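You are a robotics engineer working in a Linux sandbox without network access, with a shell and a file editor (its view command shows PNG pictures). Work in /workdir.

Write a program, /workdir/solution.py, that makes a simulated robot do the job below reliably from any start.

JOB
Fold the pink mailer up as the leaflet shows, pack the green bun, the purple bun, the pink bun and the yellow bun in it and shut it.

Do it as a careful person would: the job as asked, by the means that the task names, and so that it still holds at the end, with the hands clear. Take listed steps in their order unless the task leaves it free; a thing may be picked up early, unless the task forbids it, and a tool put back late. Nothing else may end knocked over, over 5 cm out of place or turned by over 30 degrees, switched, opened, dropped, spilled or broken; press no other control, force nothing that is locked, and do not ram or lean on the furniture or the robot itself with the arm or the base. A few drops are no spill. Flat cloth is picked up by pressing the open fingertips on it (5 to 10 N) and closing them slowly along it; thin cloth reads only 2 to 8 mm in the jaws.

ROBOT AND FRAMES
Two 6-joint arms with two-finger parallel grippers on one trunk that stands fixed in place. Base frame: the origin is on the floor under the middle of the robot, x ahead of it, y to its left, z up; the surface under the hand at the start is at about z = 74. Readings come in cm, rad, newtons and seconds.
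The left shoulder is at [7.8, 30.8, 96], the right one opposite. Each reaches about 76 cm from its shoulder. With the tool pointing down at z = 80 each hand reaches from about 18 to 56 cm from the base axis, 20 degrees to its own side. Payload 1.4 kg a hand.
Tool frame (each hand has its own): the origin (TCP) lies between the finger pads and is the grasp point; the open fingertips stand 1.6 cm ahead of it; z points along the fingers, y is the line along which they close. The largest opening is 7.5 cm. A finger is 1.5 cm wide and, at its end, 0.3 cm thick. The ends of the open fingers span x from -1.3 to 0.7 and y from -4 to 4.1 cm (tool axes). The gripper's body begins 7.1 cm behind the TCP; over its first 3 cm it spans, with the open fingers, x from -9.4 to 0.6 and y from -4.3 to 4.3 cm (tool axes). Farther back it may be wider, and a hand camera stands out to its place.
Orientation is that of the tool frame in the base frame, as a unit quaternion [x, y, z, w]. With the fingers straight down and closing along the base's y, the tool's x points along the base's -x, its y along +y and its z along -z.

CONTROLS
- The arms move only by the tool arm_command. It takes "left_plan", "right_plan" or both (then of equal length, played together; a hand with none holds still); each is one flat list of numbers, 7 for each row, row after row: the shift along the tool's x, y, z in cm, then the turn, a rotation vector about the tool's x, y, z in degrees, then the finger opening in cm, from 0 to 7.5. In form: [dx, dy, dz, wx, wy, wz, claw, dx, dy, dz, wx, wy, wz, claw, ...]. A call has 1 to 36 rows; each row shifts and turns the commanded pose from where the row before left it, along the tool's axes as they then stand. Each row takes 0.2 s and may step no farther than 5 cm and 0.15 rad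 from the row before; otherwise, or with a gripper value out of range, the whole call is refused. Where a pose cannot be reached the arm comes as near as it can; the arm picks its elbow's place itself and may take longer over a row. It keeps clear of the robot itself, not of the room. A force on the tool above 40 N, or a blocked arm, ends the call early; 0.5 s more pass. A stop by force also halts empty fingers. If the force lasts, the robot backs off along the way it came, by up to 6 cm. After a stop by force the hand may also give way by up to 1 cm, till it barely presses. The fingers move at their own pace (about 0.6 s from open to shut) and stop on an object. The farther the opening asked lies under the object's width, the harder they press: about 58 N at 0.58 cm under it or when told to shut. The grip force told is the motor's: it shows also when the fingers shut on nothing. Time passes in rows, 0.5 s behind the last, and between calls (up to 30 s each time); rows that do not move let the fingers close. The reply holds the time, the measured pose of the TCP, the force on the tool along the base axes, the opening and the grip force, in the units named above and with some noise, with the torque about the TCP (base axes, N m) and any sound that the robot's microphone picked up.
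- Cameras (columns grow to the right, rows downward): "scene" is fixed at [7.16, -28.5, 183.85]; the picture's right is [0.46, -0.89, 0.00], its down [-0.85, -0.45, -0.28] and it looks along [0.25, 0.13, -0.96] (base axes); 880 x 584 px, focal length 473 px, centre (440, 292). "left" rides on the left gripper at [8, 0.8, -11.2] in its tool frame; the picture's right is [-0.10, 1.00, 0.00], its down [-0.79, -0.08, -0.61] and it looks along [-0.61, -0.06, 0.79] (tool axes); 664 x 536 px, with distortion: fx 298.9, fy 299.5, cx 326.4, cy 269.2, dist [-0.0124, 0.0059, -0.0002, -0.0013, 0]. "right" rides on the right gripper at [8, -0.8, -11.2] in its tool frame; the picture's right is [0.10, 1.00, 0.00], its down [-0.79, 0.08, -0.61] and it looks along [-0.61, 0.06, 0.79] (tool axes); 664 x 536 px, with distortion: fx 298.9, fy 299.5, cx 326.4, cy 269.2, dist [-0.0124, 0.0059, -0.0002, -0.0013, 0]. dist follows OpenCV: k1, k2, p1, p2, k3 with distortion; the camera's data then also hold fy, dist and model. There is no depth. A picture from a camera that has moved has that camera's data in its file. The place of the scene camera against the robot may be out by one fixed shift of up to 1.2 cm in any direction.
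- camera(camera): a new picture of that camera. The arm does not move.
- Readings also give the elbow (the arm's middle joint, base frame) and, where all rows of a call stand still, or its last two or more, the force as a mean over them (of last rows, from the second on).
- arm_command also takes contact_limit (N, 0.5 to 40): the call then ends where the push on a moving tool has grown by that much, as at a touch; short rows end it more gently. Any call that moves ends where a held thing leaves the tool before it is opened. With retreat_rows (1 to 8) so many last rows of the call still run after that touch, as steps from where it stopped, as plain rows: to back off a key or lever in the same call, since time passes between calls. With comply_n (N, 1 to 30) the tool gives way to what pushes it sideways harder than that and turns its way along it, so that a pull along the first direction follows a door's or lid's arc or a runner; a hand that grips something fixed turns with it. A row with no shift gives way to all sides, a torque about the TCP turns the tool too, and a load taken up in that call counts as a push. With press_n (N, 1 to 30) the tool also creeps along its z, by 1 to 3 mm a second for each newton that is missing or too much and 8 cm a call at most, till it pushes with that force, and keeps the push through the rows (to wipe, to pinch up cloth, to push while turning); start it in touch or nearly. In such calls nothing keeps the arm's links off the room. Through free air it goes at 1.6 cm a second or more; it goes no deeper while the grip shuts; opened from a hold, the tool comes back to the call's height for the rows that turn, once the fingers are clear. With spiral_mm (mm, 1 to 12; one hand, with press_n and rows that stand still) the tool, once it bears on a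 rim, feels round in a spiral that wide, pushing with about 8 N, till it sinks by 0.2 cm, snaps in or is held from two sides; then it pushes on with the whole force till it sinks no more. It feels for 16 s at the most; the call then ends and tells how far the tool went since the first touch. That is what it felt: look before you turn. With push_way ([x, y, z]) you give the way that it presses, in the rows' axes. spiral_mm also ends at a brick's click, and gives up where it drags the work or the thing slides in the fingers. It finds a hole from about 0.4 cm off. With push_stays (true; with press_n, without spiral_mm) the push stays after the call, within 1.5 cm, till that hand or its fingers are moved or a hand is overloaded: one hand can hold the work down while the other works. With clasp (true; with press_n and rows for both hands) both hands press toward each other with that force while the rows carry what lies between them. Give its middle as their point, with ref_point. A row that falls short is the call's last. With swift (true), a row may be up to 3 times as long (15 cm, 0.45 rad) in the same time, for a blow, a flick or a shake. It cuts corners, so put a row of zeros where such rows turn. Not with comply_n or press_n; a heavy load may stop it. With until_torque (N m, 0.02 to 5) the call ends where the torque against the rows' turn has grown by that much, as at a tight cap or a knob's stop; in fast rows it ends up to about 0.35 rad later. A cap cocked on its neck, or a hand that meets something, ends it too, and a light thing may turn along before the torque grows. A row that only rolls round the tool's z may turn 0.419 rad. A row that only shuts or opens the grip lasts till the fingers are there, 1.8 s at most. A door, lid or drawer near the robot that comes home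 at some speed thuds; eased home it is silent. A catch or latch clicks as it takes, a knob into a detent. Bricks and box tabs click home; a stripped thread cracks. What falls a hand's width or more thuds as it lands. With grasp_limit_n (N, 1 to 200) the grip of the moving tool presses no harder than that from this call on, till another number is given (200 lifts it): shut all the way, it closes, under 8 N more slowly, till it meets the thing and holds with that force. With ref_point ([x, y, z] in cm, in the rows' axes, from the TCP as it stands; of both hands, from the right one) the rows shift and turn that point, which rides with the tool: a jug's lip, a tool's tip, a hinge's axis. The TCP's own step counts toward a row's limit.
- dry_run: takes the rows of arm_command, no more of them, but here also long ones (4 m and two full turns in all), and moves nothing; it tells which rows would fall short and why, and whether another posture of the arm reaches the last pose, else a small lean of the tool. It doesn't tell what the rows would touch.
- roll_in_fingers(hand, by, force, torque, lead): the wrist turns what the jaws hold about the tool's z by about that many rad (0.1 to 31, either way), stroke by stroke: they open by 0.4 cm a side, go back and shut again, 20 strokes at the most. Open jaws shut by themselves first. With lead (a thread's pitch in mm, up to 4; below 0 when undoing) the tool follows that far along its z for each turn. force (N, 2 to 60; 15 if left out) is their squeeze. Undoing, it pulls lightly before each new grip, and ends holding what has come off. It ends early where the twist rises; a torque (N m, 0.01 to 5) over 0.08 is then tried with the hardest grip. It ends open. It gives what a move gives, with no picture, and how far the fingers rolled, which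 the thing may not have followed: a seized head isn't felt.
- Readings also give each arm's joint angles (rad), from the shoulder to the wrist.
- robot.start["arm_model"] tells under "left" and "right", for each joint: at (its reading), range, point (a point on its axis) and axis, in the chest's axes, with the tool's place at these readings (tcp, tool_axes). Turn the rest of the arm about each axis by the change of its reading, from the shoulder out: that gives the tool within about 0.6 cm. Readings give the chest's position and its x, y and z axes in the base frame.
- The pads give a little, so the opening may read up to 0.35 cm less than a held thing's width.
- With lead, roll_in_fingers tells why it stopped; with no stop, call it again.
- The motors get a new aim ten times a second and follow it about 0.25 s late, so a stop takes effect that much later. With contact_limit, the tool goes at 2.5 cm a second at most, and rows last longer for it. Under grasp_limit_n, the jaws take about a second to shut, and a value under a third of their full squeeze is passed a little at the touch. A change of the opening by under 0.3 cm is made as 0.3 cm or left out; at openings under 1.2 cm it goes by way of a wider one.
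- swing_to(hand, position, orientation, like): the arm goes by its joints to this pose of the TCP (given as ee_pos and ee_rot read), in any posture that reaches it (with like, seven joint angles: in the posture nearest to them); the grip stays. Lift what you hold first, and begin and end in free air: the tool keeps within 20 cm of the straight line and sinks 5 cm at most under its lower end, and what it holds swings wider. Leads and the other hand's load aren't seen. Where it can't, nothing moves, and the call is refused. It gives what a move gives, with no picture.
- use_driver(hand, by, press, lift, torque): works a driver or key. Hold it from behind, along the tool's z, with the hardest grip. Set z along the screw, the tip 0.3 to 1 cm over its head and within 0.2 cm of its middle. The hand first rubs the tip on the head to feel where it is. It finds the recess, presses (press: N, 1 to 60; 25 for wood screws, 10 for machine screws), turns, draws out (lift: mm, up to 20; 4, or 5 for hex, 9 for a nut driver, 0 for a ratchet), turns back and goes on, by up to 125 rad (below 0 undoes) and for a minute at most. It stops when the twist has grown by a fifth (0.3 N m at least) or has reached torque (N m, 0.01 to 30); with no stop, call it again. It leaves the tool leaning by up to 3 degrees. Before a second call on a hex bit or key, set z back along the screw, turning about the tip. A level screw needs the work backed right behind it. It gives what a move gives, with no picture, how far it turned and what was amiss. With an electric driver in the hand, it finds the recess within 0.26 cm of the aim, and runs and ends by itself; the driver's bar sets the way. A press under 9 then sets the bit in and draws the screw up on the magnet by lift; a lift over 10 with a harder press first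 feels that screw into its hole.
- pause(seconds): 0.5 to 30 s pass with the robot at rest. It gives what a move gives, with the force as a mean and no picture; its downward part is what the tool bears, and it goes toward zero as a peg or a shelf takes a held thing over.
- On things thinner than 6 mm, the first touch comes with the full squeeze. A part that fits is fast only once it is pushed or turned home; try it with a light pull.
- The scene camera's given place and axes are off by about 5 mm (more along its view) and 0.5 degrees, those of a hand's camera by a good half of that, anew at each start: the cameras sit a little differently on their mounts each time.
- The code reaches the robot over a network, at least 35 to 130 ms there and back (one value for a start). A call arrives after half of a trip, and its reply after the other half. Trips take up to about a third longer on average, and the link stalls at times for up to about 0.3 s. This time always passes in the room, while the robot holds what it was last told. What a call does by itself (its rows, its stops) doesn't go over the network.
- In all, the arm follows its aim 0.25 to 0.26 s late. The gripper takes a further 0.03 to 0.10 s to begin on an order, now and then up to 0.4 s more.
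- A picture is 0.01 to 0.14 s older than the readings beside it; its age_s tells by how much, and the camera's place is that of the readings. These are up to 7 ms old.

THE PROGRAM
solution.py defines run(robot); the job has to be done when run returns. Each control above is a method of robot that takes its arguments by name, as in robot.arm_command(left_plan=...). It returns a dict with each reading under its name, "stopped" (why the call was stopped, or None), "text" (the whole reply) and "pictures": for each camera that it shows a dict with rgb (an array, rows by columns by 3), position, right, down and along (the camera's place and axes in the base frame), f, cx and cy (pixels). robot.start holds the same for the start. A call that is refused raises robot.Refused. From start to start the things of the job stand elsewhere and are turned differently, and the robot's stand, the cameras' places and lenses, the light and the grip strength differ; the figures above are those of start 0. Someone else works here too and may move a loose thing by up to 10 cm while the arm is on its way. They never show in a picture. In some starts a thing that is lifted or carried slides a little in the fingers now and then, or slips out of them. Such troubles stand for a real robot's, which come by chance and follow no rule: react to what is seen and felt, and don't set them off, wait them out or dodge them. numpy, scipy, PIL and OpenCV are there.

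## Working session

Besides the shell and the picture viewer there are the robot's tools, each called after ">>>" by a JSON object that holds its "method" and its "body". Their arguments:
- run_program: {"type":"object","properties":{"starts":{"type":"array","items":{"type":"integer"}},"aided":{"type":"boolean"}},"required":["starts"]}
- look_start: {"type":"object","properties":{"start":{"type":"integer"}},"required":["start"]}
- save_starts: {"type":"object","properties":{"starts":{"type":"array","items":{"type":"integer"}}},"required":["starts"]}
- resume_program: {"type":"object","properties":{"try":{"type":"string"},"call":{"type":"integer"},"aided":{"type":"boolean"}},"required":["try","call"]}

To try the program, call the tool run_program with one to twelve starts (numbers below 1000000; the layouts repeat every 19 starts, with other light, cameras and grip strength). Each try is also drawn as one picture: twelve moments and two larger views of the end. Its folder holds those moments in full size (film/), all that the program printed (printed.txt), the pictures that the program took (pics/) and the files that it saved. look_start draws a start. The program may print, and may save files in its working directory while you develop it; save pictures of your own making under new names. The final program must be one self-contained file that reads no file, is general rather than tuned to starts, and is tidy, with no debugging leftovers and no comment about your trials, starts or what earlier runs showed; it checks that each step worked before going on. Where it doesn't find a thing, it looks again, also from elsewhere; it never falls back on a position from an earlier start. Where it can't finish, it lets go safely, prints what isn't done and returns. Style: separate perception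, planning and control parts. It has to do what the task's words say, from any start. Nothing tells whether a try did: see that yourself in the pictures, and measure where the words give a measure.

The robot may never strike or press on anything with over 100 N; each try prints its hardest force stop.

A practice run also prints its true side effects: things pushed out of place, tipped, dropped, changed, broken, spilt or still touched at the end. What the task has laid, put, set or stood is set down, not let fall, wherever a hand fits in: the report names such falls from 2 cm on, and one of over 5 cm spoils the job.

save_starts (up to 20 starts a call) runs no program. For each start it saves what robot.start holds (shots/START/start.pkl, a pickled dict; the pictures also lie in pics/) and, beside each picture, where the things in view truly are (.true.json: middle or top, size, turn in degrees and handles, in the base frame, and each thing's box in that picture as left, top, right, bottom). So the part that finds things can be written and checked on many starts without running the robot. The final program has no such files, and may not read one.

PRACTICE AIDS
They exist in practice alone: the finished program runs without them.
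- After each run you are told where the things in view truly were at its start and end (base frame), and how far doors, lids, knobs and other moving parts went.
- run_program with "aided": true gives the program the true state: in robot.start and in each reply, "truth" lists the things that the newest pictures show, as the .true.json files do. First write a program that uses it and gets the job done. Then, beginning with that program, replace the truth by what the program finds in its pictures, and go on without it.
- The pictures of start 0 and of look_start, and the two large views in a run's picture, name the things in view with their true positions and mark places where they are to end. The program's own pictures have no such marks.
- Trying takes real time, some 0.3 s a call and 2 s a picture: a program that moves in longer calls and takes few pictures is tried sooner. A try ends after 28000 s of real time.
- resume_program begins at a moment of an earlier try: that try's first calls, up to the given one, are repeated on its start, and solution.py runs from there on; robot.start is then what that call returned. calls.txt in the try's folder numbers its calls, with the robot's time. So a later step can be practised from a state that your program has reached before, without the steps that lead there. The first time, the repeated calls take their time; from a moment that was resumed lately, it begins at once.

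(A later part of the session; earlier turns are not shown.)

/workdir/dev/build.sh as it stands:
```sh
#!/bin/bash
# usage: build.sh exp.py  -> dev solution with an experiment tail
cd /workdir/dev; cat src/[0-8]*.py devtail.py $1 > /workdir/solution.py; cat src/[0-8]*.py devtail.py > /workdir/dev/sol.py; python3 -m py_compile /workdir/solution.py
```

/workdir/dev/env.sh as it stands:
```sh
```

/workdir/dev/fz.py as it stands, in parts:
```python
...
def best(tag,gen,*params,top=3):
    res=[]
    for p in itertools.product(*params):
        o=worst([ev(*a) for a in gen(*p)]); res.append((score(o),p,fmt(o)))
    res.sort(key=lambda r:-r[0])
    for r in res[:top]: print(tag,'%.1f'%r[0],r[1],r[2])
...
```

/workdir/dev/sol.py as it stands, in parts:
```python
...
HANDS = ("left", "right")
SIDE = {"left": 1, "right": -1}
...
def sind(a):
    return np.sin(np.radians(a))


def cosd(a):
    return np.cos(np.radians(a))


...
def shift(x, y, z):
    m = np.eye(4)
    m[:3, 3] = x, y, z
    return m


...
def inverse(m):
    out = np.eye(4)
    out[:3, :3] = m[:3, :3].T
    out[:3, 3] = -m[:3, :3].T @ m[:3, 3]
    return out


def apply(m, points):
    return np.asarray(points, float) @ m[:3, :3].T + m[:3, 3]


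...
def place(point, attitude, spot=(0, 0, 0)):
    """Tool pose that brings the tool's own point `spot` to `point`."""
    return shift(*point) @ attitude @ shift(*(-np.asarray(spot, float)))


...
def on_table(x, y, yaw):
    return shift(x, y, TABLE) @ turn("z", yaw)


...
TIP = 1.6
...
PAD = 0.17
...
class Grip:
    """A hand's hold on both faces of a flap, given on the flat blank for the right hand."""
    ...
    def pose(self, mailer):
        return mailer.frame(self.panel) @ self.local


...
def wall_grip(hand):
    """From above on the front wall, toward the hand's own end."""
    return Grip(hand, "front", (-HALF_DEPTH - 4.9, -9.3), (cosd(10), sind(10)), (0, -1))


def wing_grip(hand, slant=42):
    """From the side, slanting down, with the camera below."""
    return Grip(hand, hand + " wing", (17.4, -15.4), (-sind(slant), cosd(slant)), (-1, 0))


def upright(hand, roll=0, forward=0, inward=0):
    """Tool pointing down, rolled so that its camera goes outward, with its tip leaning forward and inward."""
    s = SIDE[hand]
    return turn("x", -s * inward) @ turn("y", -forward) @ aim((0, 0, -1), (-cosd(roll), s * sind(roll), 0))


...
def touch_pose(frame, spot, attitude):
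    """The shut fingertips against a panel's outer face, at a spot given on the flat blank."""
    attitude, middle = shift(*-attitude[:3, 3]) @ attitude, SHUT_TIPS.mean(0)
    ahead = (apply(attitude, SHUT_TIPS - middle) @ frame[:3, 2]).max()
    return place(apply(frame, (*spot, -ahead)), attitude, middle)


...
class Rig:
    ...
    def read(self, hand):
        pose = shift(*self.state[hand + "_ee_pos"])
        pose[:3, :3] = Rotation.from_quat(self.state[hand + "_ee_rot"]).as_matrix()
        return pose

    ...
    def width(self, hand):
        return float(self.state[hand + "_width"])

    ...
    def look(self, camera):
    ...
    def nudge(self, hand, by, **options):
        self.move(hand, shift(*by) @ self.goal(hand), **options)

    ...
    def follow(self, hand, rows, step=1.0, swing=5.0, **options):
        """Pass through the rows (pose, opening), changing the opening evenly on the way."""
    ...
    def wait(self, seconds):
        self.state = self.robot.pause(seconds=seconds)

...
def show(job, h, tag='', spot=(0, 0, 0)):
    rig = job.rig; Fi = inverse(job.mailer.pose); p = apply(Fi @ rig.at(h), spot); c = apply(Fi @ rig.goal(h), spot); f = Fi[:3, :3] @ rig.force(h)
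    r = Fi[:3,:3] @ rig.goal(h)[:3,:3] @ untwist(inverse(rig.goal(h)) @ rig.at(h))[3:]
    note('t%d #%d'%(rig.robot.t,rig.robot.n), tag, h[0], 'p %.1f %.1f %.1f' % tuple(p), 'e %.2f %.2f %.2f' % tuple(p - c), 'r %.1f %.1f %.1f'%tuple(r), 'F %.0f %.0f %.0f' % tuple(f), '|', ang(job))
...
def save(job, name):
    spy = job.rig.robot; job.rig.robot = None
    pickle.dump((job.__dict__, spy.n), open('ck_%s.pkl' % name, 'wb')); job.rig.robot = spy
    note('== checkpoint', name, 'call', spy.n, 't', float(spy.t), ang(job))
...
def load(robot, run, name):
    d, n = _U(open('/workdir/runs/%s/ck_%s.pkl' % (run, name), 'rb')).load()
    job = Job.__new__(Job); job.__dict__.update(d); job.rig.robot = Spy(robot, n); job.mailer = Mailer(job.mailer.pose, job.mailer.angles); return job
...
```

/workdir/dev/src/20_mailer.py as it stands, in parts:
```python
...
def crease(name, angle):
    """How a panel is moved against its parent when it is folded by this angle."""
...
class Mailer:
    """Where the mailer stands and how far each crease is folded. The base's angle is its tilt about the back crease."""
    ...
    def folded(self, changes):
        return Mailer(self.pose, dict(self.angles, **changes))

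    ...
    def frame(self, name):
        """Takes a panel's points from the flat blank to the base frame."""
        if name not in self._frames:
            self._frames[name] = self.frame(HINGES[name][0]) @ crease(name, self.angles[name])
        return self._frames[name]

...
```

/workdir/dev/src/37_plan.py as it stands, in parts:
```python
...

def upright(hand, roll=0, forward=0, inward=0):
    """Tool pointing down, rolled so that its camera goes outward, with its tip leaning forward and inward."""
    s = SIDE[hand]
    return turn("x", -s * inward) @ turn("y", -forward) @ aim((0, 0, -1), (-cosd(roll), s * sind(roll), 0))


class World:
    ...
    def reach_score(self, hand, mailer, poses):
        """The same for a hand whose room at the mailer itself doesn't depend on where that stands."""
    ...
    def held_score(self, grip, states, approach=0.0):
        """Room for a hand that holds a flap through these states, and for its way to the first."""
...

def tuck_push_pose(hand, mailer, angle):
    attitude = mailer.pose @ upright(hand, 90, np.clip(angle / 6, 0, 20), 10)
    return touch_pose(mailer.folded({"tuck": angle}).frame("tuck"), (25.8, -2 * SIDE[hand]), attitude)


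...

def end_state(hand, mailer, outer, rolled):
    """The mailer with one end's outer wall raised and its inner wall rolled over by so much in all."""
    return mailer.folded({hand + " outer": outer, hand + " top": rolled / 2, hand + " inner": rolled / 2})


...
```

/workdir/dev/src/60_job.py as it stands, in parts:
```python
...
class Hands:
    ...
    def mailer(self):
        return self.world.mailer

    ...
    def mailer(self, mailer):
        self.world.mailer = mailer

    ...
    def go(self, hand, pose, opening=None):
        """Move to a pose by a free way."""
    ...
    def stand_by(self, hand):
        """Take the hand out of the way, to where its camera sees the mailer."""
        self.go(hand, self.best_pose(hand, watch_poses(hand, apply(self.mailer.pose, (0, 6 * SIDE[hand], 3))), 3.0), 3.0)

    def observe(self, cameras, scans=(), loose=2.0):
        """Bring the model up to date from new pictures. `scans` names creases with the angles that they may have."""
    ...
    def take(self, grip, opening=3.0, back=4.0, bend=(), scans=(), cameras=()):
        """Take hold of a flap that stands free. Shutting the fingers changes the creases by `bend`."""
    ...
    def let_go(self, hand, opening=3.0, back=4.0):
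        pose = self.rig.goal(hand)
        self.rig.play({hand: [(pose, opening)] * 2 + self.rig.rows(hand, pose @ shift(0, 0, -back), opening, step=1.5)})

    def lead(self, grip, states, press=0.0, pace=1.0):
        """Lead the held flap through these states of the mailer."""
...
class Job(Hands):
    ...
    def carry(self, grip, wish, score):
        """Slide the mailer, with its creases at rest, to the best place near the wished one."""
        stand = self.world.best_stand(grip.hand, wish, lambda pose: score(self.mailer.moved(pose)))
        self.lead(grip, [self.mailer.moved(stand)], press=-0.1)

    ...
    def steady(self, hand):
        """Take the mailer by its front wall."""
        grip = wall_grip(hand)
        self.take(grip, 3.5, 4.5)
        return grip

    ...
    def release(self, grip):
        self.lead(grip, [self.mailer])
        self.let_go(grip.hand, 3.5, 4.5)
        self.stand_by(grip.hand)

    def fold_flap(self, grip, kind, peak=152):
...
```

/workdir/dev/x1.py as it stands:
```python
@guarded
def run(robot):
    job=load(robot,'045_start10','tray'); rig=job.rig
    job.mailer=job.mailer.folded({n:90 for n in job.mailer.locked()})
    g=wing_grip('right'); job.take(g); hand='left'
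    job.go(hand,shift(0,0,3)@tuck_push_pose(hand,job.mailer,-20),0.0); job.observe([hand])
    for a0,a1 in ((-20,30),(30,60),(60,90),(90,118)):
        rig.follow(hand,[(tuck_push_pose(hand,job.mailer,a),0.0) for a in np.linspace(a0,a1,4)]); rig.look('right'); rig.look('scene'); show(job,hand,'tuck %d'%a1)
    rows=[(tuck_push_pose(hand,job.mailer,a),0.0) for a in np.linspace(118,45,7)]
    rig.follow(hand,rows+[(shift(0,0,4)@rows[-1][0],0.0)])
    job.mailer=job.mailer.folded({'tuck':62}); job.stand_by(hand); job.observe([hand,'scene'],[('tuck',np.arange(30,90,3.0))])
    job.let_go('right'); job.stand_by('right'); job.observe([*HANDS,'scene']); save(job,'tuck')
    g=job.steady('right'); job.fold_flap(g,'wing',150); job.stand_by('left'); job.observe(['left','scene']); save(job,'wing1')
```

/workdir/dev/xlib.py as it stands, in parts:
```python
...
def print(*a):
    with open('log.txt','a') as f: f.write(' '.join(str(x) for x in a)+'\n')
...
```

```bash
cd /workdir; d=$(ls -d runs/* | tail -1); echo $d; grep -v '^cal' $d/log.txt | cut -c1-300
```

```text
runs/046_start10
t478 #269 see r 38.34 0.19 -0.1 moved [ 0.27  0.1  -0.07] share 0.48/123 f=87 b=90 l=-3 lfe=90 lbe=90 lo=90 lt=90 li=90 rfe=90 rbe=90 ro=90 rt=90 ri=90 | (39.7 -0.1 0) bw=89.3 lwt=91.9 rbe=89.4 riw=88.6 rlw=1.3 row=89.6 rwt=90.7
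t481 #271 pinch 0.20 r p 5.0 -15.9 11.9 e -0.33 -0.47 -0.48 r -0.4 0.1 0.5 F -0 -0 0 | (39.4 0.0 -1 tilt2) bw=89.4 fw=89.3 rbe=89.4 riw=88.7 row=89.6 rwt=90.7
no way left -90.00 False {'table': np.float64(17.574803473637942), 'stand': np.float64(12.473751389541562), 'hand': 3.0, 'arm': 25.690593997116103, 'other arm': 29.06809657999761}
Traceback (most recent call last):
  File "solution.py", line 1780, in run
    try: f(robot)
         ~^^^^^^^
  File "solution.py", line 1813, in run
    job.go(hand,shift(0,0,3)@tuck_push_pose(hand,job.mailer,-20),0.0); job.observe([hand])
    ~~~~~~^^^^^^^^^^^^^^^^^^^^^^^^^^^^^^^^^^^^^^^^^^^^^^^^^^^^^^^^^^^
  File "solution.py", line 1418, in go
    raise Setback("no free way for the %s hand" % hand)
solmod.Setback: no free way for the left hand
```

```bash
cd /workdir/dev; . env.sh; cat > /tmp/f2.py <<'EOF'
from fz import *
TRAY={'front':88,'back':88}
for s in HANDS: TRAY.update({s+' front ear':90,s+' back ear':90,s+' outer':90,s+' top':90,s+' inner':90})
def tp(hand,m,angle,Y,inw,f0,roll):
    attitude = m.pose @ upright(hand, roll, f0+np.clip(angle / 6, 0, 20), inw)
    return touch_pose(m.folded({"tuck": angle}).frame("tuck"), (26.0, Y * SIDE[hand]), attitude)
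for x in (34,38):
  def gen(y,yaw,Y,inw,f0,roll):
    m=Mailer(on_table(x,y,yaw),TRAY); o=(wing_grip('left').pose(m),0)
    return [('right',m.folded({'tuck':max(a,0)}),shift(0,0,3*(a<0))@tp('right',m,a,Y,inw,f0,roll),0,o) for a in (-20,0,50,90,120)]+[('left',m,o[0])]
  best('tuck %d'%x,gen,(0,),(0,),(-3,0,3),(10,25,40,55),(0,10,20),(70,90,110),top=8)
EOF
python3 /tmp/f2.py
```

```text
tuck 34 3.3 (0, 0, 0, 25, 20, 90) hand 2.8
tuck 34 3.1 (0, 0, 3, 25, 20, 90) hand 2.6
tuck 34 3.1 (0, 0, -3, 25, 20, 90) 
tuck 34 3.1 (0, 0, 3, 10, 20, 110) 
tuck 34 3.1 (0, 0, 3, 25, 10, 90) 
tuck 34 3.0 (0, 0, 0, 25, 10, 90) 
tuck 34 2.9 (0, 0, 3, 10, 20, 90) j4 2.9
tuck 34 2.8 (0, 0, 0, 10, 20, 110) j4 2.8
tuck 38 3.3 (0, 0, 0, 25, 20, 90) hand 2.8
tuck 38 3.1 (0, 0, 3, 25, 20, 90) hand 2.6
tuck 38 3.1 (0, 0, -3, 25, 20, 90) 
tuck 38 2.8 (0, 0, 3, 10, 20, 110) j4 2.8
tuck 38 2.6 (0, 0, 3, 25, 10, 90) j4 2.6
tuck 38 2.5 (0, 0, 3, 10, 20, 90) j4 2.5
tuck 38 2.4 (0, 0, 0, 10, 20, 110) j4 2.4
tuck 38 2.4 (0, 0, 0, 25, 10, 90) j4 2.4
```

```bash
cd /workdir/dev; . env.sh; python3 - <<'EOF'
p='src/37_plan.py'; s=open(p).read()
s=s.replace('''    attitude = mailer.pose @ upright(hand, 90, np.clip(angle / 6, 0, 20), 10)
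    return touch_pose(mailer.folded({"tuck": angle}).frame("tuck"), (25.8, -2 * SIDE[hand]), attitude)''','''    attitude = mailer.pose @ upright(hand, 90, 20 + angle / 10, 25)
    return touch_pose(mailer.folded({"tuck": angle}).frame("tuck"), (25.8, -SIDE[hand]), attitude)''')
open(p,'w').write(s)
EOF
./build.sh x1.py
```

```text
(no output)
```

>>> {"method": "resume_program", "body": {"try": "045_start10", "call": 267, "aided": true}}

```text
start 10: the program ran to its end; ended at 536 s after 46 calls; force stops 0; side effects: bun mailer front is still touched; picture: runs/047_start10/film.png
truly, at the start (base frame, cm): pink mailer middle [41.0, 1.7, 74.1], turned -106.0 degrees; green bun middle [75.7, 27.8, 76.0], turned 62.0 degrees; pink mailer inside top [41.4, 1.6, 74.3], turned -106.0 degrees; purple bun middle [49.6, 37.4, 76.0], turned -148.0 degrees; pink bun middle [64.3, -37.5, 76.0], turned -14.0 degrees; yellow bun middle [57.8, -24.8, 76.0], turned -115.0 degrees; pink mailer right front ear middle [29.1, -10.2, 74.1], turned to -0.0 degrees (shut 90.0, open 0.0); pink mailer right outer wall middle [36.6, -13.7, 74.1], turned to -0.0 degrees (shut 90.0, open 0.0); pink mailer right wall top middle [35.6, -17.0, 74.1], turned to -0.0 degrees (shut 90.0, open 0.0); pink mailer right inner wall middle [34.7, -20.3, 74.1], turned to -0.0 degrees (shut 90.0, open 0.0); pink mailer front wall middle [33.1, 4.0, 74.1], turned to 0.0 degrees (shut 90.0, open 0.0); pink mailer left front ear middle [37.3, 18.1, 74.1], turned to -0.0 degrees (shut 90.0, open 0.0); pink mailer right back ear middle [44.8, -14.7, 74.1], turned to 0.0 degrees (shut 90.0, open 0.0); pink mailer left outer wall middle [45.5, 17.1, 74.1], turned to -0.0 degrees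 (shut 90.0, open 0.0); pink mailer back wall middle [49.0, -0.6, 74.1], turned to -0.0 degrees (shut 90.0, open 0.0); pink mailer left wall top middle [46.4, 20.4, 74.1], turned to -0.0 degrees (shut 90.0, open 0.0)
truly, at the end (base frame, cm): pink mailer middle [31.9, -0.9, 74.3], turned -92.0 degrees; green bun middle [75.7, 27.8, 76.0], turned 62.0 degrees; pink mailer inside top [32.3, -0.9, 74.4], turned -92.0 degrees; purple bun middle [49.6, 37.4, 76.0], turned -148.0 degrees; pink bun middle [64.3, -37.5, 76.0], turned -14.0 degrees; yellow bun middle [57.8, -24.8, 76.0], turned -115.0 degrees; pink mailer right front ear middle [28.5, -13.3, 77.2], turned to 89.4 degrees (shut 90.0, open 0.0); pink mailer right inner wall middle [31.3, -13.0, 77.5], turned to 89.4 degrees (shut 90.0, open 0.0); pink mailer right wall top middle [31.2, -13.4, 80.6], turned to 90.0 degrees (shut 90.0, open 0.0); pink mailer right outer wall middle [31.3, -13.7, 77.4], turned to 89.6 degrees (shut 90.0, open 0.0); pink mailer right back ear middle [34.3, -13.5, 77.4], turned to 89.4 degrees (shut 90.0, open 0.0); pink mailer front wall middle [26.7, -0.7, 77.3], turned to 90.0 degrees (shut 90.0, open 0.0); pink mailer right lid wing middle [35.9, -15.0, 85.7], turned to 11.7 degrees (shut 90.0, open 0.0); pink mailer back wall middle [37.0, -1.1, 77.6], turned to 89.4 degrees (shut 90.0, open 0.0); pink mailer lid middle [37.0, -1.1, 85.7], turned to -1.1 degrees (shut 90.0, open 0.0); pink mailer tuck flap middle [36.8, -1.1, 93.5], turned to 3.6 degrees (shut 90.0, open 0.0)
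truly, parts that move: pink mailer right front ear turns from 90 (shut) to 0 (open) degrees: -0 at the start, -0 to 89.4 on the way, 89.4 at the end; pink mailer right outer wall turns from 90 (shut) to 0 (open) degrees: -0 at the start, -0 to 89.6 on the way, 89.6 at the end; pink mailer right wall top turns from 90 (shut) to 0 (open) degrees: -0 at the start, -0 to 90.7 on the way, 90 at the end; pink mailer right inner wall turns from 90 (shut) to 0 (open) degrees: -0 at the start, -0 to 89.4 on the way, 89.4 at the end; pink mailer front wall turns from 90 (shut) to 0 (open) degrees: 0 at the start, 0 to 90.3 on the way, 90 at the end; pink mailer left front ear turns from 90 (shut) to 0 (open) degrees: -0 at the start, -0 to 89.4 on the way, 89.4 at the end; pink mailer right back ear turns from 90 (shut) to 0 (open) degrees: 0 at the start, 0 to 89.4 on the way, 89.4 at the end; pink mailer left outer wall turns from 90 (shut) to 0 (open) degrees: -0 at the start, -0 to 89.6 on the way, 89.6 at the end
```

```bash
cd /workdir; d=$(ls -d runs/* | tail -1); echo $d; grep -v '^cal' $d/log.txt | cut -c1-300
```

```text
runs/047_start10
t478 #269 see r 38.34 0.29 -0.1 moved [ 0.27  0.2  -0.14] share 0.55/143 f=88 b=91 lfe=90 lbe=90 lo=90 lt=90 li=90 rfe=90 rbe=90 rw=3 ro=90 rt=90 ri=90 | (39.7 -0.1 0) bw=89.3 fw=89.2 lwt=91.9 riw=88.6 rlw=1.3 row=89.6 rwt=90.7
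t481 #271 pinch 0.20 r p 4.6 -15.8 11.9 e -0.29 -0.40 -0.45 r -0.1 0.4 0.2 F -0 -0 1 | (39.4 0.0 -1) bw=89.4 fw=89.3 lwt=91.7 riw=88.8 rlw=1.8 row=89.6 rwt=90.6
t483 #273 see l 38.06 -0.21 -1.4 moved [-0.28 -0.51 -1.24] share 0.59/86 f=87 b=91 l=-4 lfe=90 lbe=90 lo=90 lt=90 li=90 rfe=90 rbe=90 ro=90 rt=90 ri=90 | (39.4 0.0 -1) bw=89.4 rbe=89.4 rfe=89.4 riw=88.8 rlw=1.6 row=89.6 rwt=90.6
t486 #276 tuck 30 l p 3.9 -0.1 21.4 e 0.48 -0.01 -0.50 r -1.3 -1.5 -0.8 F 2 -0 2 | (36.5 -1.5 13 tilt1) bw=89.4 rbe=89.4 rfe=89.4 riw=88.8 rlw=15.2 row=89.6 rwt=90.6 tf=1.4
t488 #279 tuck 60 l p 2.3 -0.2 20.7 e 0.86 -0.10 0.05 r -1.4 -2.6 -0.5 F 3 -0 5 | (34.9 -2.9 22 tilt1) bw=89.4 l=1.4 rbe=89.4 rfe=89.4 riw=88.8 rlw=23.6 row=89.6 rwt=90.6 tf=2.6
t490 #282 tuck 90 l p 2.5 -0.4 20.1 e 2.27 -0.24 1.64 r -2.2 -6.9 0.4 F 2 3 15 | (34.9 -2.9 22 tilt2) bw=89.4 l=1.6 rbe=89.4 rfe=89.4 riw=88.8 rlw=23.7 row=89.6 rwt=90.6 tf=10.9
t492 #285 tuck 118 l p 3.6 -0.2 19.4 e 3.25 -0.05 3.32 r -1.6 -10.1 1.7 F -5 10 28 | (34.9 -3.0 22 tilt3) bw=89.4 l=2.9 rbe=89.4 rfe=89.4 riw=88.8 rlw=24.2 row=89.6 rwt=90.6 tf=10.9
best pose left 0 1.50
t498 #289 see ls 35.69 -0.84 9.5 moved [-2.35 -0.68 10.86] share 0.56/382 f=92 b=91 l=-4 t=19 lfe=90 lbe=90 lo=90 lt=90 li=90 rfe=90 rbe=90 ro=90 rt=90 ri=90 | (37.2 -1.0 10) bw=89.6 fw=89.4 rbe=89.4 riw=88.9 rlw=11.9 row=89.6 rwt=90.5 tf=3.9
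best pose right 0 1.50
t503 #294 see lrs 35.59 -0.76 9.4 moved [-0.09  0.1  -0.13] share 0.56/626 f=91 b=91 l=-4 t=16 lfe=90 lbe=90 lo=90 lt=90 li=90 rfe=90 rbe=90 rw=9 ro=90 rt=90 ri=90 | (37.3 -1.0 10) liw=87.8 low=89.6 lwt=91.6 riw=88.9 rlw=11.8 row=89.6 rwt=90.5 tf=3.9
== checkpoint tuck call 294 t 503.40 (37.3 -1.0 10) liw=87.8 low=89.6 lwt=91.6 riw=88.9 rlw=11.8 row=89.6 rwt=90.5 tf=3.9
t506 #296 see r 35.71 -0.62 9.8 moved [0.14 0.12 0.44] share 0.48/76 f=88 b=91 l=-3 t=16 lfe=90 lbe=90 lo=90 lt=90 li=90 rfe=90 rbe=90 rw=10 ro=90 rt=90 ri=90 | (37.3 -1.0 10) bw=89.6 fw=89.4 rbe=89.4 rfe=89.4 riw=88.9 rlw=11.8 row=89.6 rwt=90.5 tf=3.9
t510 #298 pinch 0.20 r p -5.8 -9.7 4.7 e -0.47 -0.35 -0.35 r -0.1 0.5 0.1 F 1 -0 1 | (36.6 -1.0 10) bw=89.6 fw=89.3 rbe=89.4 rfe=89.4 riw=89.0 rlw=11.7 row=89.6 rwt=90.4
t510 #299 led w 0.20 r p -5.8 -9.7 4.7 e -0.45 -0.35 -0.35 r -0.1 0.7 0.1 F 0 -1 2 | (36.6 -1.0 10) bw=89.6 fw=89.3 rbe=89.4 rfe=89.4 riw=89.0 rlw=11.7 row=89.6 rwt=90.4
stand [35.71 -0.62  9.8 ] [30.71 -0.62 -2.2 ] 1.07
t512 #300 led w 0.20 r p -5.5 -9.6 4.8 e -0.21 -0.30 -0.41 r -0.1 0.5 0.4 F 1 1 2 | (31.9 -0.9 -2 tilt1) bw=89.6 fw=89.3 rbe=89.4 rfe=89.4 riw=89.0 rlw=11.7 row=89.6 rwt=90.4
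t513 #301 led w 0.20 r p -5.6 -9.7 4.6 e -0.25 -0.38 0.05 r -0.2 0.6 0.4 F -1 -1 20 | (31.9 -0.9 -2 tilt1) bw=89.6 fw=89.6 rbe=89.4 rfe=89.4 riw=89.0 rlw=11.7 row=89.6 rwt=90.4
t516 #303 see l 30.48 -0.43 -1.9 moved [-0.24  0.18  0.3 ] share 0.59/94 f=88 b=91 l=-3 t=8 lfe=90 lbe=90 lo=90 lt=90 li=90 rfe=90 rbe=90 rw=11 ro=90 rt=90 ri=90 | (31.9 -0.9 -2 tilt1) bw=89.6 fw=89.8 lwt=91.5 rbe=89.4 rfe=89.4 riw=89.0 rlw=11.7 row=89.6 rwt=90.4
t521 #304 ear pushed l p 1.5 9.1 11.6 e -0.19 -0.10 -1.13 r -0.8 1.0 -1.0 F -0 1 1 | (31.9 -0.9 -2 tilt2) fw=90.3 liw=88.3 llw=145.6 low=89.6 lwt=91.0 rbe=89.4 rfe=89.4 riw=89.3 row=89.6 rwt=90.0
t523 #307 ear insisted l p 1.7 9.1 12.8 e -0.25 0.02 -1.09 r -0.8 0.6 -0.7 F -1 1 0 | (31.9 -0.9 -2 tilt1) fw=90.1 liw=88.3 llw=145.9 low=89.6 lwt=91.0 rbe=89.4 rfe=89.4 riw=89.4 row=89.6 rwt=90.0
t532 #310 see l 30.31 -0.64 -2.4 moved [-0.16 -0.22 -0.52] share 0.63/190 f=89 b=89 t=5 lfe=90 lbe=90 lw=88 lo=90 lt=90 li=90 rfe=90 rbe=90 rw=12 ro=90 rt=90 ri=90 | (31.9 -0.9 -2 tilt2) fw=90.0 llw=86.0 low=89.6 lwt=91.0 rbe=89.4 rfe=89.4 riw=89.4 rlw=11.7 row=89.6 rwt=90.0
best pose left 0 1.50
t535 #313 see ls 30.12 -0.50 -2.0 moved [-0.2   0.13  0.38] share 0.54/373 f=91 b=88 t=4 lfe=90 lbe=90 lw=86 lo=90 lt=90 li=90 rfe=90 rbe=90 rw=11 ro=90 rt=90 ri=90 | (31.9 -0.9 -2 tilt2) bw=89.4 fw=90.0 l=-1.1 rbe=89.4 rfe=89.4 riw=89.4 rlw=11.7 row=89.6 rwt=90.0 tf=3.6
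== checkpoint wing1 call 313 t 535.50 (31.9 -0.9 -2 tilt2) bw=89.4 fw=90.0 l=-1.1 rbe=89.4 rfe=89.4 riw=89.4 rlw=11.7 row=89.6 rwt=90.0 tf=3.6
```

```bash
cd /workdir/dev; . env.sh; cat > /tmp/f2.py <<'EOF'
from fz import *
TRAY={'front':88,'back':88}
for s in HANDS: TRAY.update({s+' front ear':90,s+' back ear':90,s+' outer':90,s+' top':90,s+' inner':90})
def tg(hand,slant,cam): return Grip(hand,'tuck',(24.2,-9.9),(-cosd(slant),sind(slant)),(cam,0))
for cam in (-1,1):
 for peak in (100,115):
  def gen(x,y,yaw,sl,lid):
    g=tg('right',sl,cam); m=Mailer(on_table(x,y,yaw),dict(TRAY)); o=(wall_grip('left').pose(m),0)
    return [('right',mm,g.pose(mm),0,o) for mm in [m.folded({'tuck':a,'lid':lid*a/peak}) for a in (0,50,90,peak)]]+[('left',m,o[0])]
  best('tuck %d cam %d'%(peak,cam),gen,(36,40,44),(0,8,16),(-40,-25,-10),(60,75,90),(0,),top=6)
EOF
time python3 /tmp/f2.py
```

```text
tuck 100 cam -1 -0.1 (44, 16, -10, 90, 0) hand 1.2 arm -0.1 j4 0.4
tuck 100 cam -1 -0.3 (40, 16, -10, 90, 0) hand 1.2 arm -0.1 j4 -0.3
tuck 100 cam -1 -0.3 (44, 8, -10, 90, 0) hand 1.2 arm 0.1 j4 -0.3
tuck 100 cam -1 -0.3 (44, 16, -10, 75, 0) hand 1.9 arm -0.1 j4 -0.3
tuck 100 cam -1 -0.3 (44, 16, -25, 90, 0) hand 1.2 arm 0.2 j4 -0.3 cardleaf 2.5
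tuck 100 cam -1 -0.6 (44, 16, -10, 60, 0) hand 1.9 arm -0.1 j4 -0.6
tuck 115 cam -1 -0.1 (44, 16, -10, 90, 0) hand 0.3 arm -0.1 j4 0.2
tuck 115 cam -1 -0.5 (40, 16, -10, 90, 0) hand 0.3 arm -0.1 j4 -0.5
tuck 115 cam -1 -0.5 (44, 8, -10, 90, 0) hand 0.3 arm 0.1 j4 -0.5
tuck 115 cam -1 -0.6 (44, 16, -25, 90, 0) hand 0.3 arm 0.2 j4 -0.6 cardleaf 2.5
tuck 115 cam -1 -0.8 (44, 16, -40, 90, 0) stand 0.5 hand 0.3 arm 1.4 j4 -0.8 cardleaf 0.7
tuck 115 cam -1 -0.9 (44, 0, -10, 90, 0) hand 0.3 arm 0.6 j4 -0.9
tuck 100 cam 1 -1.4 (44, 0, -10, 60, 0) hand -0.4 arm 0.6 j4 -1.4
tuck 100 cam 1 -1.5 (44, 0, -10, 75, 0) hand -0.9 arm 0.6 j6 -1.5
tuck 100 cam 1 -1.6 (40, 0, -10, 75, 0) hand -0.9 arm 0.8 j6 -1.6
tuck 100 cam 1 -1.6 (44, 8, -10, 60, 0) hand -0.4 arm 0.1 j6 -1.6
tuck 100 cam 1 -1.9 (40, 8, -10, 60, 0) hand -0.4 arm 0.2 j6 -1.9
tuck 100 cam 1 -1.9 (36, 0, -10, 75, 0) hand -0.9 arm 1.1 j4 -1.9
tuck 115 cam 1 -1.5 (44, 0, -10, 75, 0) hand -0.9 arm 0.6 j6 -1.5
tuck 115 cam 1 -2.1 (44, 8, -10, 60, 0) hand -0.6 arm 0.1 j4 -2.1
tuck 115 cam 1 -2.1 (40, 0, -10, 75, 0) hand -0.9 arm 0.8 j4 -2.1
tuck 115 cam 1 -2.8 (44, 0, -10, 60, 0) hand -0.6 arm 0.6 j4 -2.8
tuck 115 cam 1 -2.8 (44, 16, -10, 60, 0) hand -0.6 arm -0.1 j6 -2.8
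tuck 115 cam 1 -2.9 (40, 8, -10, 60, 0) hand -0.6 arm 0.2 j4 -2.9
real	0m2.841s
user	0m2.894s
sys	0m0.080s
```

```bash
cd /workdir/dev; . env.sh; cat > /tmp/f2.py <<'EOF'
from fz import *
TRAY={'front':88,'back':88}
for s in HANDS: TRAY.update({s+' front ear':90,s+' back ear':90,s+' outer':90,s+' top':90,s+' inner':90})
W={'left wing':85,'right wing':85}
def tg(hand,slant,Y=7.0): return Grip(hand,'tuck',(25.8,-Y),(-cosd(slant),sind(slant)),(0,-1))
for x in (32,36,40):
 for peak in (50,60):
  def gen(y,yaw,sl,Y):
    g=tg('right',sl,Y); m=Mailer(on_table(x,y,yaw),dict(TRAY,**W)); o=(wall_grip('left').pose(m),0)
    return [('right',mm,g.pose(mm)@shift(0,0,-b),0,o) for b,mm in [(4*(a<0),m.folded({'tuck':max(a,0)})) for a in (-1,0,peak)]]+[('left',m,o[0])]
  best('tuck x %d %d'%(x,peak),gen,(0,),(-10,0,10),(20,35,50),(5,8),top=2)
def ep(hand,m,a,Y,inw,roll):
    edge=apply(m.folded({'tuck':a}).frame('tuck'),(27.05,Y*SIDE[hand],0))
    return place(edge,m.pose@shift(*-apply(inverse(m.pose),(0,0,0)))@upright(hand,roll,8+a/4.5,inw) if 0 else shift(*-m.pose[:3,3])@m.pose@upright(hand,roll,8+a/4.5,inw),(0.2,0,TIP))
for x in (32,36,40):
  def gen(y,yaw,Y,inw,roll):
    m=Mailer(on_table(x,y,yaw),dict(TRAY,**W)); o=(wall_grip('left').pose(m),0)
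    return [('right',m.folded({'tuck':max(a,25)}),shift(0,0,3*(a<0))@ep('right',m,max(a,25),Y,inw,roll),0,o) for a in (-1,25,70,120)]+[('left',m,o[0])]
  best('edge x %d'%(x),gen,(0,),(-10,0,10),(3,6),(0,15),(0,30),top=4)
EOF
time python3 /tmp/f2.py
```

```text
tuck x 32 50 1.9 (0, 0, 50, 8) hand 1.4 arm 2.7 other arm 2.6 j3 1.9
tuck x 32 50 1.4 (0, -10, 35, 8) hand 1.4 arm 1.4 other arm 1.9 j3 2.5
tuck x 32 60 1.4 (0, -10, 35, 8) hand 1.4 arm 1.4 other arm 2.2 j3 1.7
tuck x 32 60 1.4 (0, -10, 50, 5) hand 1.4 arm 1.4 other arm 1.4 j3 1.4
tuck x 36 50 1.9 (0, 0, 50, 8) hand 1.4 arm 2.1 j3 2.6
tuck x 36 50 1.5 (0, 10, 50, 8) hand 1.4 other arm 1.8 j4 1.5
tuck x 36 60 1.7 (0, 0, 50, 8) hand 1.4 arm 2.1 j3 1.7
tuck x 36 60 1.5 (0, 10, 50, 8) hand 1.4 other arm 1.8 j4 1.5
tuck x 40 50 1.7 (0, 0, 50, 8) hand 1.4 arm 1.7 j4 2.6
tuck x 40 50 1.4 (0, 0, 35, 8) hand 1.4 arm 1.7 other arm 1.4 j4 1.5
tuck x 40 60 1.7 (0, 0, 50, 8) hand 1.4 arm 1.7 j3 2.5
tuck x 40 60 1.5 (0, 0, 35, 8) hand 1.4 arm 1.7 other arm 1.7 j4 1.5
edge x 32 1.4 (0, -10, 6, 15, 0) hand 1.4 arm 1.4 other arm 1.6 j4 2.8
edge x 32 0.0 (0, 0, 6, 15, 0) hand 1.4 arm 2.7 other arm 0.0 j4 2.7
edge x 32 -0.6 (0, -10, 6, 0, 0) hand 1.4 arm 1.4 other arm -0.6 j4 1.2
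edge x 32 -1.1 (0, 10, 6, 15, 0) hand 1.4 other arm -1.1 j4 2.4
edge x 36 1.1 (0, -10, 6, 15, 0) hand 1.4 arm 1.1 other arm 2.2 j4 2.6
edge x 36 0.6 (0, 0, 6, 15, 0) hand 1.4 arm 2.1 other arm 0.6 j4 2.4
edge x 36 -0.1 (0, -10, 6, 0, 0) hand 1.4 arm 1.1 other arm -0.1 j4 0.9
edge x 36 -0.6 (0, -10, 3, 15, 0) hand 1.4 arm 1.1 other arm -0.6 j4 2.5
edge x 40 1.1 (0, 0, 6, 15, 0) hand 1.4 arm 1.7 other arm 1.1 j4 1.9
edge x 40 0.8 (0, -10, 6, 15, 0) hand 1.4 arm 0.8 other arm 2.7 j4 2.3
edge x 40 0.3 (0, -10, 6, 0, 0) hand 1.4 arm 0.8 other arm 0.3 j4 0.3
edge x 40 -0.1 (0, -10, 3, 15, 0) hand 1.4 arm 0.8 other arm -0.1 j4 2.1
real	0m1.618s
user	0m1.662s
sys	0m0.096s
```

```bash
cd /workdir/dev; . env.sh; cat > /tmp/f2.py <<'EOF'
from fz import *
TRAY={'front':88,'back':88}
for s in HANDS: TRAY.update({s+' front ear':90,s+' back ear':90,s+' outer':90,s+' top':90,s+' inner':90})
W={'left wing':85,'right wing':85}
def tg(hand,slant,Y=7.0): return Grip(hand,'tuck',(25.6,-Y),(-cosd(slant),sind(slant)),(0,-1))
for x in (36,40,43):
 for peak in (70,80,90,100):
  def gen(y,yaw,sl,Y):
    g=tg('right',sl,Y); m=Mailer(on_table(x,y,yaw),dict(TRAY,**W)); o=(wall_grip('left').pose(m),0)
    return [('right',mm,g.pose(mm)@shift(0,0,-b),0,o) for b,mm in [(4*(a<0),m.folded({'tuck':max(a,0)})) for a in (-1,0,peak)]]+[('left',m,o[0])]
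  best('tuck x %d %d'%(x,peak),gen,(0,10,18),(-10,0,10,20),(50,60,70),(9,),top=2)
EOF
time python3 /tmp/f2.py
```

```text
tuck x 36 70 1.9 (10, 10, 50, 9) hand 1.4 arm 1.9 j4 2.6
tuck x 36 70 1.9 (10, 10, 60, 9) hand 1.4 arm 1.9 j4 2.5
tuck x 36 80 1.4 (18, 20, 70, 9) hand 1.0 arm 1.6 j3 1.4
tuck x 36 80 0.9 (10, 10, 50, 9) hand 1.3 arm 1.9 j4 0.9
tuck x 36 90 0.8 (18, 20, 70, 9) hand 0.3 arm 1.6 j4 0.8
tuck x 36 90 0.2 (18, 10, 70, 9) hand 0.3 arm 0.6 j4 0.2
tuck x 36 100 -0.2 (18, 20, 70, 9) hand -0.5 arm 1.6 j4 -0.2
tuck x 36 100 -0.7 (18, 10, 70, 9) hand -0.5 arm 0.6 j4 -0.7
tuck x 40 70 1.7 (0, 0, 50, 9) hand 1.4 arm 1.7 j3 1.8
tuck x 40 70 1.7 (0, 0, 60, 9) hand 1.4 arm 1.7 j3 2.0
tuck x 40 80 1.3 (10, 10, 60, 9) hand 1.1 arm 1.6 j4 1.3
tuck x 40 80 1.3 (10, 10, 70, 9) hand 1.0 arm 1.6 j4 1.3
tuck x 40 90 0.5 (18, 10, 60, 9) hand 0.3 arm 0.5 j4 0.6
tuck x 40 90 0.5 (18, 10, 70, 9) hand 0.3 arm 0.5 j4 0.8
tuck x 40 100 -0.1 (18, 10, 70, 9) hand -0.5 arm 0.5 j4 -0.1
tuck x 40 100 -0.5 (18, 10, 60, 9) hand -0.4 arm 0.5 j4 -0.5
tuck x 43 70 1.5 (0, 0, 50, 9) hand 1.4 arm 1.5 j4 1.9
tuck x 43 70 1.5 (0, 0, 60, 9) hand 1.4 arm 1.5 j4 2.5
tuck x 43 80 1.4 (10, 10, 70, 9) hand 1.0 arm 1.4 j4 1.8
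tuck x 43 80 0.7 (0, 0, 50, 9) hand 1.3 arm 1.5 j4 0.7
tuck x 43 90 0.5 (10, 10, 70, 9) hand 0.3 arm 1.4 j4 0.5
tuck x 43 90 0.4 (18, 10, 70, 9) hand 0.3 arm 0.4 j4 1.2
tuck x 43 100 -0.0 (18, 10, 70, 9) hand -0.5 arm 0.4 j4 0.3
tuck x 43 100 -0.1 (18, 0, 70, 9) hand -0.5 arm -0.0 j4 -0.1
real	0m2.444s
user	0m2.585s
sys	0m0.080s
```

```bash
cd /workdir/dev; . env.sh; python3 - <<'EOF'
p='src/37_plan.py'; s=open(p).read()
a=s.index('def tuck_push_pose'); b=s.index('def end_state')
s=s[:a]+'''def lid_row(hand, mailer, lid, on_lid, lean, opening):
    """The rear fingertip on the lid, so far from the tuck's crease."""
    point = apply(Mailer(np.eye(4), dict(mailer.angles, lid=lid)).frame("lid"), (21.41 - on_lid, 0, 0))
    return mailer.pose @ place(point, upright(hand, 90, lean), (-0.3, SIDE[hand] * (opening / 2 + PAD), TIP)), opening


def tuck_row(hand, mailer, lid, tuck, on_lid, on_tuck):
    """The same with the front fingertip on the tuck."""
    state = Mailer(np.eye(4), dict(mailer.angles, lid=lid, tuck=tuck))
    span = apply(state.frame("lid"), (21.41 - on_lid, 0, 0)) - apply(state.frame("tuck"), (21.41 + on_tuck, 0, 0))
    return lid_row(hand, mailer, lid, on_lid, np.degrees(np.arctan2(span[2], span[0])), np.linalg.norm(span) - 2 * PAD)


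'''+s[b:]
s=s.replace('''def upright(hand''','''def tuck_grip(hand, slant=60):
    """From the side, slanting down, with the camera below."""
    return Grip(hand, "tuck", (25.4, -9.2), (-cosd(slant), sind(slant)), (0, -1))


def upright(hand''')
open(p,'w').write(s)
EOF
cat > x1.py <<'EOF'
@guarded
def run(robot):
    job=load(robot,'047_start10','wing1'); rig=job.rig
    job.mailer=job.mailer.folded({'base':0})
    g=wall_grip('right'); t=tuck_grip('left')
    job.carry(g,(40,-10,-10),lambda m:min(job.world.held_score(t,[m,m.folded({'tuck':86})],4.0),job.world.reach_score('right',m,[g.pose(m)])))
    job.lead(g,[job.mailer],press=0.5)
    job.take(t); job.lead(t,[job.mailer.folded({'tuck':85})]); rig.look('scene'); show(job,'left','peak'); rig.wait(6)
    job.lead(t,[job.mailer.folded({'tuck':49})]); job.let_go('left'); job.stand_by('left')
    job.carry(g,(34,0,0),lambda m:job.world.reach_score('right',m,[g.pose(m)])); job.release(g)
    job.observe([*HANDS,'scene'],[('tuck',np.arange(30,70,3.0))])
    g=job.steady('left'); job.fold_flap(g,'wing',145); job.stand_by('right')
    job.carry(g,(34,0,0),lambda m:job.world.reach_score('left',m,[g.pose(m)])); job.release(g); job.observe([*HANDS,'scene']); save(job,'ready')
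    h='right'; m=job.mailer
    def step(tag,rows):
        rig.follow(h,rows); rig.look('left'); show(job,h,tag+' w %.1f'%rig.width(h))
    first=lid_row(h,m,-8,1.5,12,7.5)
    job.go(h,shift(0,0,5)@first[0],7.5); job.observe([h]); m=job.mailer
    step('behind',[lid_row(h,m,-8,1.5,12,7.5)])
    step('lid 30',[lid_row(h,m,a,1.5+a/100,12-a/5,7.5) for a in (5,18,30)])
    step('lid 55',[lid_row(h,m,a,1.5+a/100,12-a/5,7.5) for a in (42,55)])
    step('touch',[tuck_row(h,m,55,45,2.2,3.6)])
    for lid,tuck in ((53,70),(51,95),(50,116),(57,118),(64,116)): step('%d %d'%(lid,tuck),[tuck_row(h,m,lid,tuck,2.4,3.5)])
    step('open',[lid_row(h,m,66,2.4,15,5.5)])
    for a in (75,85,90,93): step('lid %d'%a,[lid_row(h,m,a,2.4,10,5.5)])
    rig.wait(8); rig.nudge(h,(0,0,6)); job.mailer=m.folded({'lid':90,'tuck':90}); job.stand_by(h); rig.wait(20); job.observe([*HANDS,'scene']); show(job,h,'end')
EOF
./build.sh x1.py; cat > /tmp/f2.py <<'EOF'
from fz import *
TRAY={'front':88,'back':88,'left wing':86,'right wing':86,'tuck':48}
for s in HANDS: TRAY.update({s+' front ear':90,s+' back ear':90,s+' outer':90,s+' top':90,s+' inner':90})
def gen(x,y,yaw):
    m=Mailer(on_table(x,y,yaw),TRAY); h='right'; r=lid_row(h,m,-8,1.5,12,7.5)
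    o=[(h,m,shift(0,0,5)@r[0],7.5),(h,m,*r),(h,m.folded({'lid':55}),*lid_row(h,m,55,2,1,7.5))]
    for lid,tuck in ((55,45),(50,116),(64,116)): o.append((h,m.folded({'lid':lid,'tuck':tuck}),*tuck_row(h,m,lid,tuck,2.4,3.5)))
    return o+[(h,m.folded({'lid':90,'tuck':90}),*lid_row(h,m,90,2.4,10,5.5))]
best('shut',gen,(30,34,38),(-8,0,8),(-10,0,10),top=8)
best('shut',gen,(34,),(0,),(0,),top=8)
m=Mailer(np.eye(4),TRAY)
for lid,tuck in ((55,45),(53,70),(51,95),(50,116),(57,118),(64,116)):
    p,w=tuck_row('right',m,lid,tuck,2.4,3.5); print(lid,tuck,p[:3,3],p[:3,2],w)
EOF
python3 /tmp/f2.py
```

```text
shut 1.3 (34, -8, 0) stand 2.6 hand 0.8 j4 2.3
shut 1.3 (34, 0, 0) stand 1.6 hand 0.8 j4 1.5
shut 1.3 (38, -8, 0) hand 0.8 j4 1.8
shut 1.3 (34, -8, 10) stand 2.0 hand 0.8 j4 2.2
shut 1.3 (34, 0, -10) stand 1.7 hand 0.8 j4 1.5
shut 1.3 (34, 0, 10) stand 1.9 hand 0.8 j4 1.5
shut 1.3 (34, -8, -10) stand 2.7 hand 0.8 j4 2.3
shut 1.3 (38, -8, -10) hand 0.8 j4 1.9
shut 1.3 (34, 0, 0) stand 1.6 hand 0.8 j4 1.5
55 45 [-3.06 -0.3  13.18] [-0.18  0.   -0.98] 5.241590554804319
53 70 [-3.03 -0.3  12.77] [ 0.06  0.   -1.  ] 4.704680707459357
51 95 [-2.78 -0.3  12.4 ] [ 0.3   0.   -0.95] 3.9446201868876747
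50 116 [-2.49 -0.3  12.06] [ 0.52  0.   -0.85] 3.167272002211767
57 118 [-3.1  -0.3  11.02] [ 0.64  0.   -0.77] 3.0880929399423644
64 116 [-3.62 -0.3   9.99] [ 0.71  0.   -0.7 ] 3.167272002211766
```

>>> {"method": "resume_program", "body": {"try": "047_start10", "call": 313, "aided": true}}

```text
start 10: the program ran to its end; ended at 630 s after 62 calls; force stops 0; side effects: bun mailer lid is still touched; bun mailer flap is still touched; picture: runs/048_start10/film.png
truly, at the start (base frame, cm): pink mailer middle [41.0, 1.7, 74.1], turned -106.0 degrees; green bun middle [75.7, 27.8, 76.0], turned 62.0 degrees; pink mailer inside top [41.4, 1.6, 74.3], turned -106.0 degrees; purple bun middle [49.6, 37.4, 76.0], turned -148.0 degrees; pink bun middle [64.3, -37.5, 76.0], turned -14.0 degrees; yellow bun middle [57.8, -24.8, 76.0], turned -115.0 degrees; pink mailer right front ear middle [29.1, -10.2, 74.1], turned to -0.0 degrees (shut 90.0, open 0.0); pink mailer right outer wall middle [36.6, -13.7, 74.1], turned to -0.0 degrees (shut 90.0, open 0.0); pink mailer right wall top middle [35.6, -17.0, 74.1], turned to -0.0 degrees (shut 90.0, open 0.0); pink mailer right inner wall middle [34.7, -20.3, 74.1], turned to -0.0 degrees (shut 90.0, open 0.0); pink mailer front wall middle [33.1, 4.0, 74.1], turned to 0.0 degrees (shut 90.0, open 0.0); pink mailer left front ear middle [37.3, 18.1, 74.1], turned to -0.0 degrees (shut 90.0, open 0.0); pink mailer right back ear middle [44.8, -14.7, 74.1], turned to 0.0 degrees (shut 90.0, open 0.0); pink mailer left outer wall middle [45.5, 17.1, 74.1], turned to -0.0 degrees (shut 90.0, open 0.0); pink mailer back wall middle [49.0, -0.6, 74.1], turned to -0.0 degrees (shut 90.0, open 0.0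); pink mailer left wall top middle [46.4, 20.4, 74.1], turned to -0.0 degrees (shut 90.0, open 0.0)
truly, at the end (base frame, cm): pink mailer middle [29.1, -9.3, 74.2], turned -78.0 degrees; green bun middle [75.7, 27.8, 76.0], turned 62.0 degrees; pink mailer inside top [29.5, -9.2, 74.4], turned -78.0 degrees; purple bun middle [49.6, 37.4, 76.0], turned -148.0 degrees; pink bun middle [64.3, -37.5, 76.0], turned -14.0 degrees; yellow bun middle [57.8, -24.8, 76.0], turned -115.0 degrees; pink mailer lid middle [32.0, -8.6, 85.3], turned to 19.4 degrees (shut 90.0, open 0.0); pink mailer tuck flap middle [27.5, -9.5, 89.1], turned to 84.1 degrees (shut 90.0, open 0.0); pink mailer back wall middle [34.0, -8.2, 77.5], turned to 91.2 degrees (shut 90.0, open 0.0); pink mailer front wall middle [24.0, -10.3, 77.2], turned to 89.5 degrees (shut 90.0, open 0.0); pink mailer left lid wing middle [27.5, 2.6, 84.3], turned to 85.8 degrees (shut 90.0, open 0.0); pink mailer left wall top middle [26.4, 3.0, 80.4], turned to 90.3 degrees (shut 90.0, open 0.0); pink mailer right inner wall middle [31.5, -21.2, 77.5], turned to 88.9 degrees (shut 90.0, open 0.0); pink mailer left outer wall middle [26.4, 3.3, 77.3], turned to 89.6 degrees (shut 90.0, open 0.0); pink mailer left front ear middle [23.6, 2.4, 77.1], turned to 89.4 degrees (shut 90.0, open 0.0)
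truly, parts that move: pink mailer right front ear turns from 90 (shut) to 0 (open) degrees: -0 at the start, -0 to 89.4 on the way, 89.4 at the end; pink mailer right outer wall turns from 90 (shut) to 0 (open) degrees: -0 at the start, -0 to 89.6 on the way, 89.6 at the end; pink mailer right wall top turns from 90 (shut) to 0 (open) degrees: -0 at the start, -0 to 90.7 on the way, 90.4 at the end; pink mailer right inner wall turns from 90 (shut) to 0 (open) degrees: -0 at the start, -0 to 89.9 on the way, 88.9 at the end; pink mailer front wall turns from 90 (shut) to 0 (open) degrees: 0 at the start, 0 to 91 on the way, 89.5 at the end; pink mailer left front ear turns from 90 (shut) to 0 (open) degrees: -0 at the start, -0 to 89.4 on the way, 89.4 at the end; pink mailer right back ear turns from 90 (shut) to 0 (open) degrees: 0 at the start, 0 to 89.5 on the way, 89.5 at the end; pink mailer left outer wall turns from 90 (shut) to 0 (open) degrees: -0 at the start, -0 to 89.6 on the way, 89.6 at the end
```

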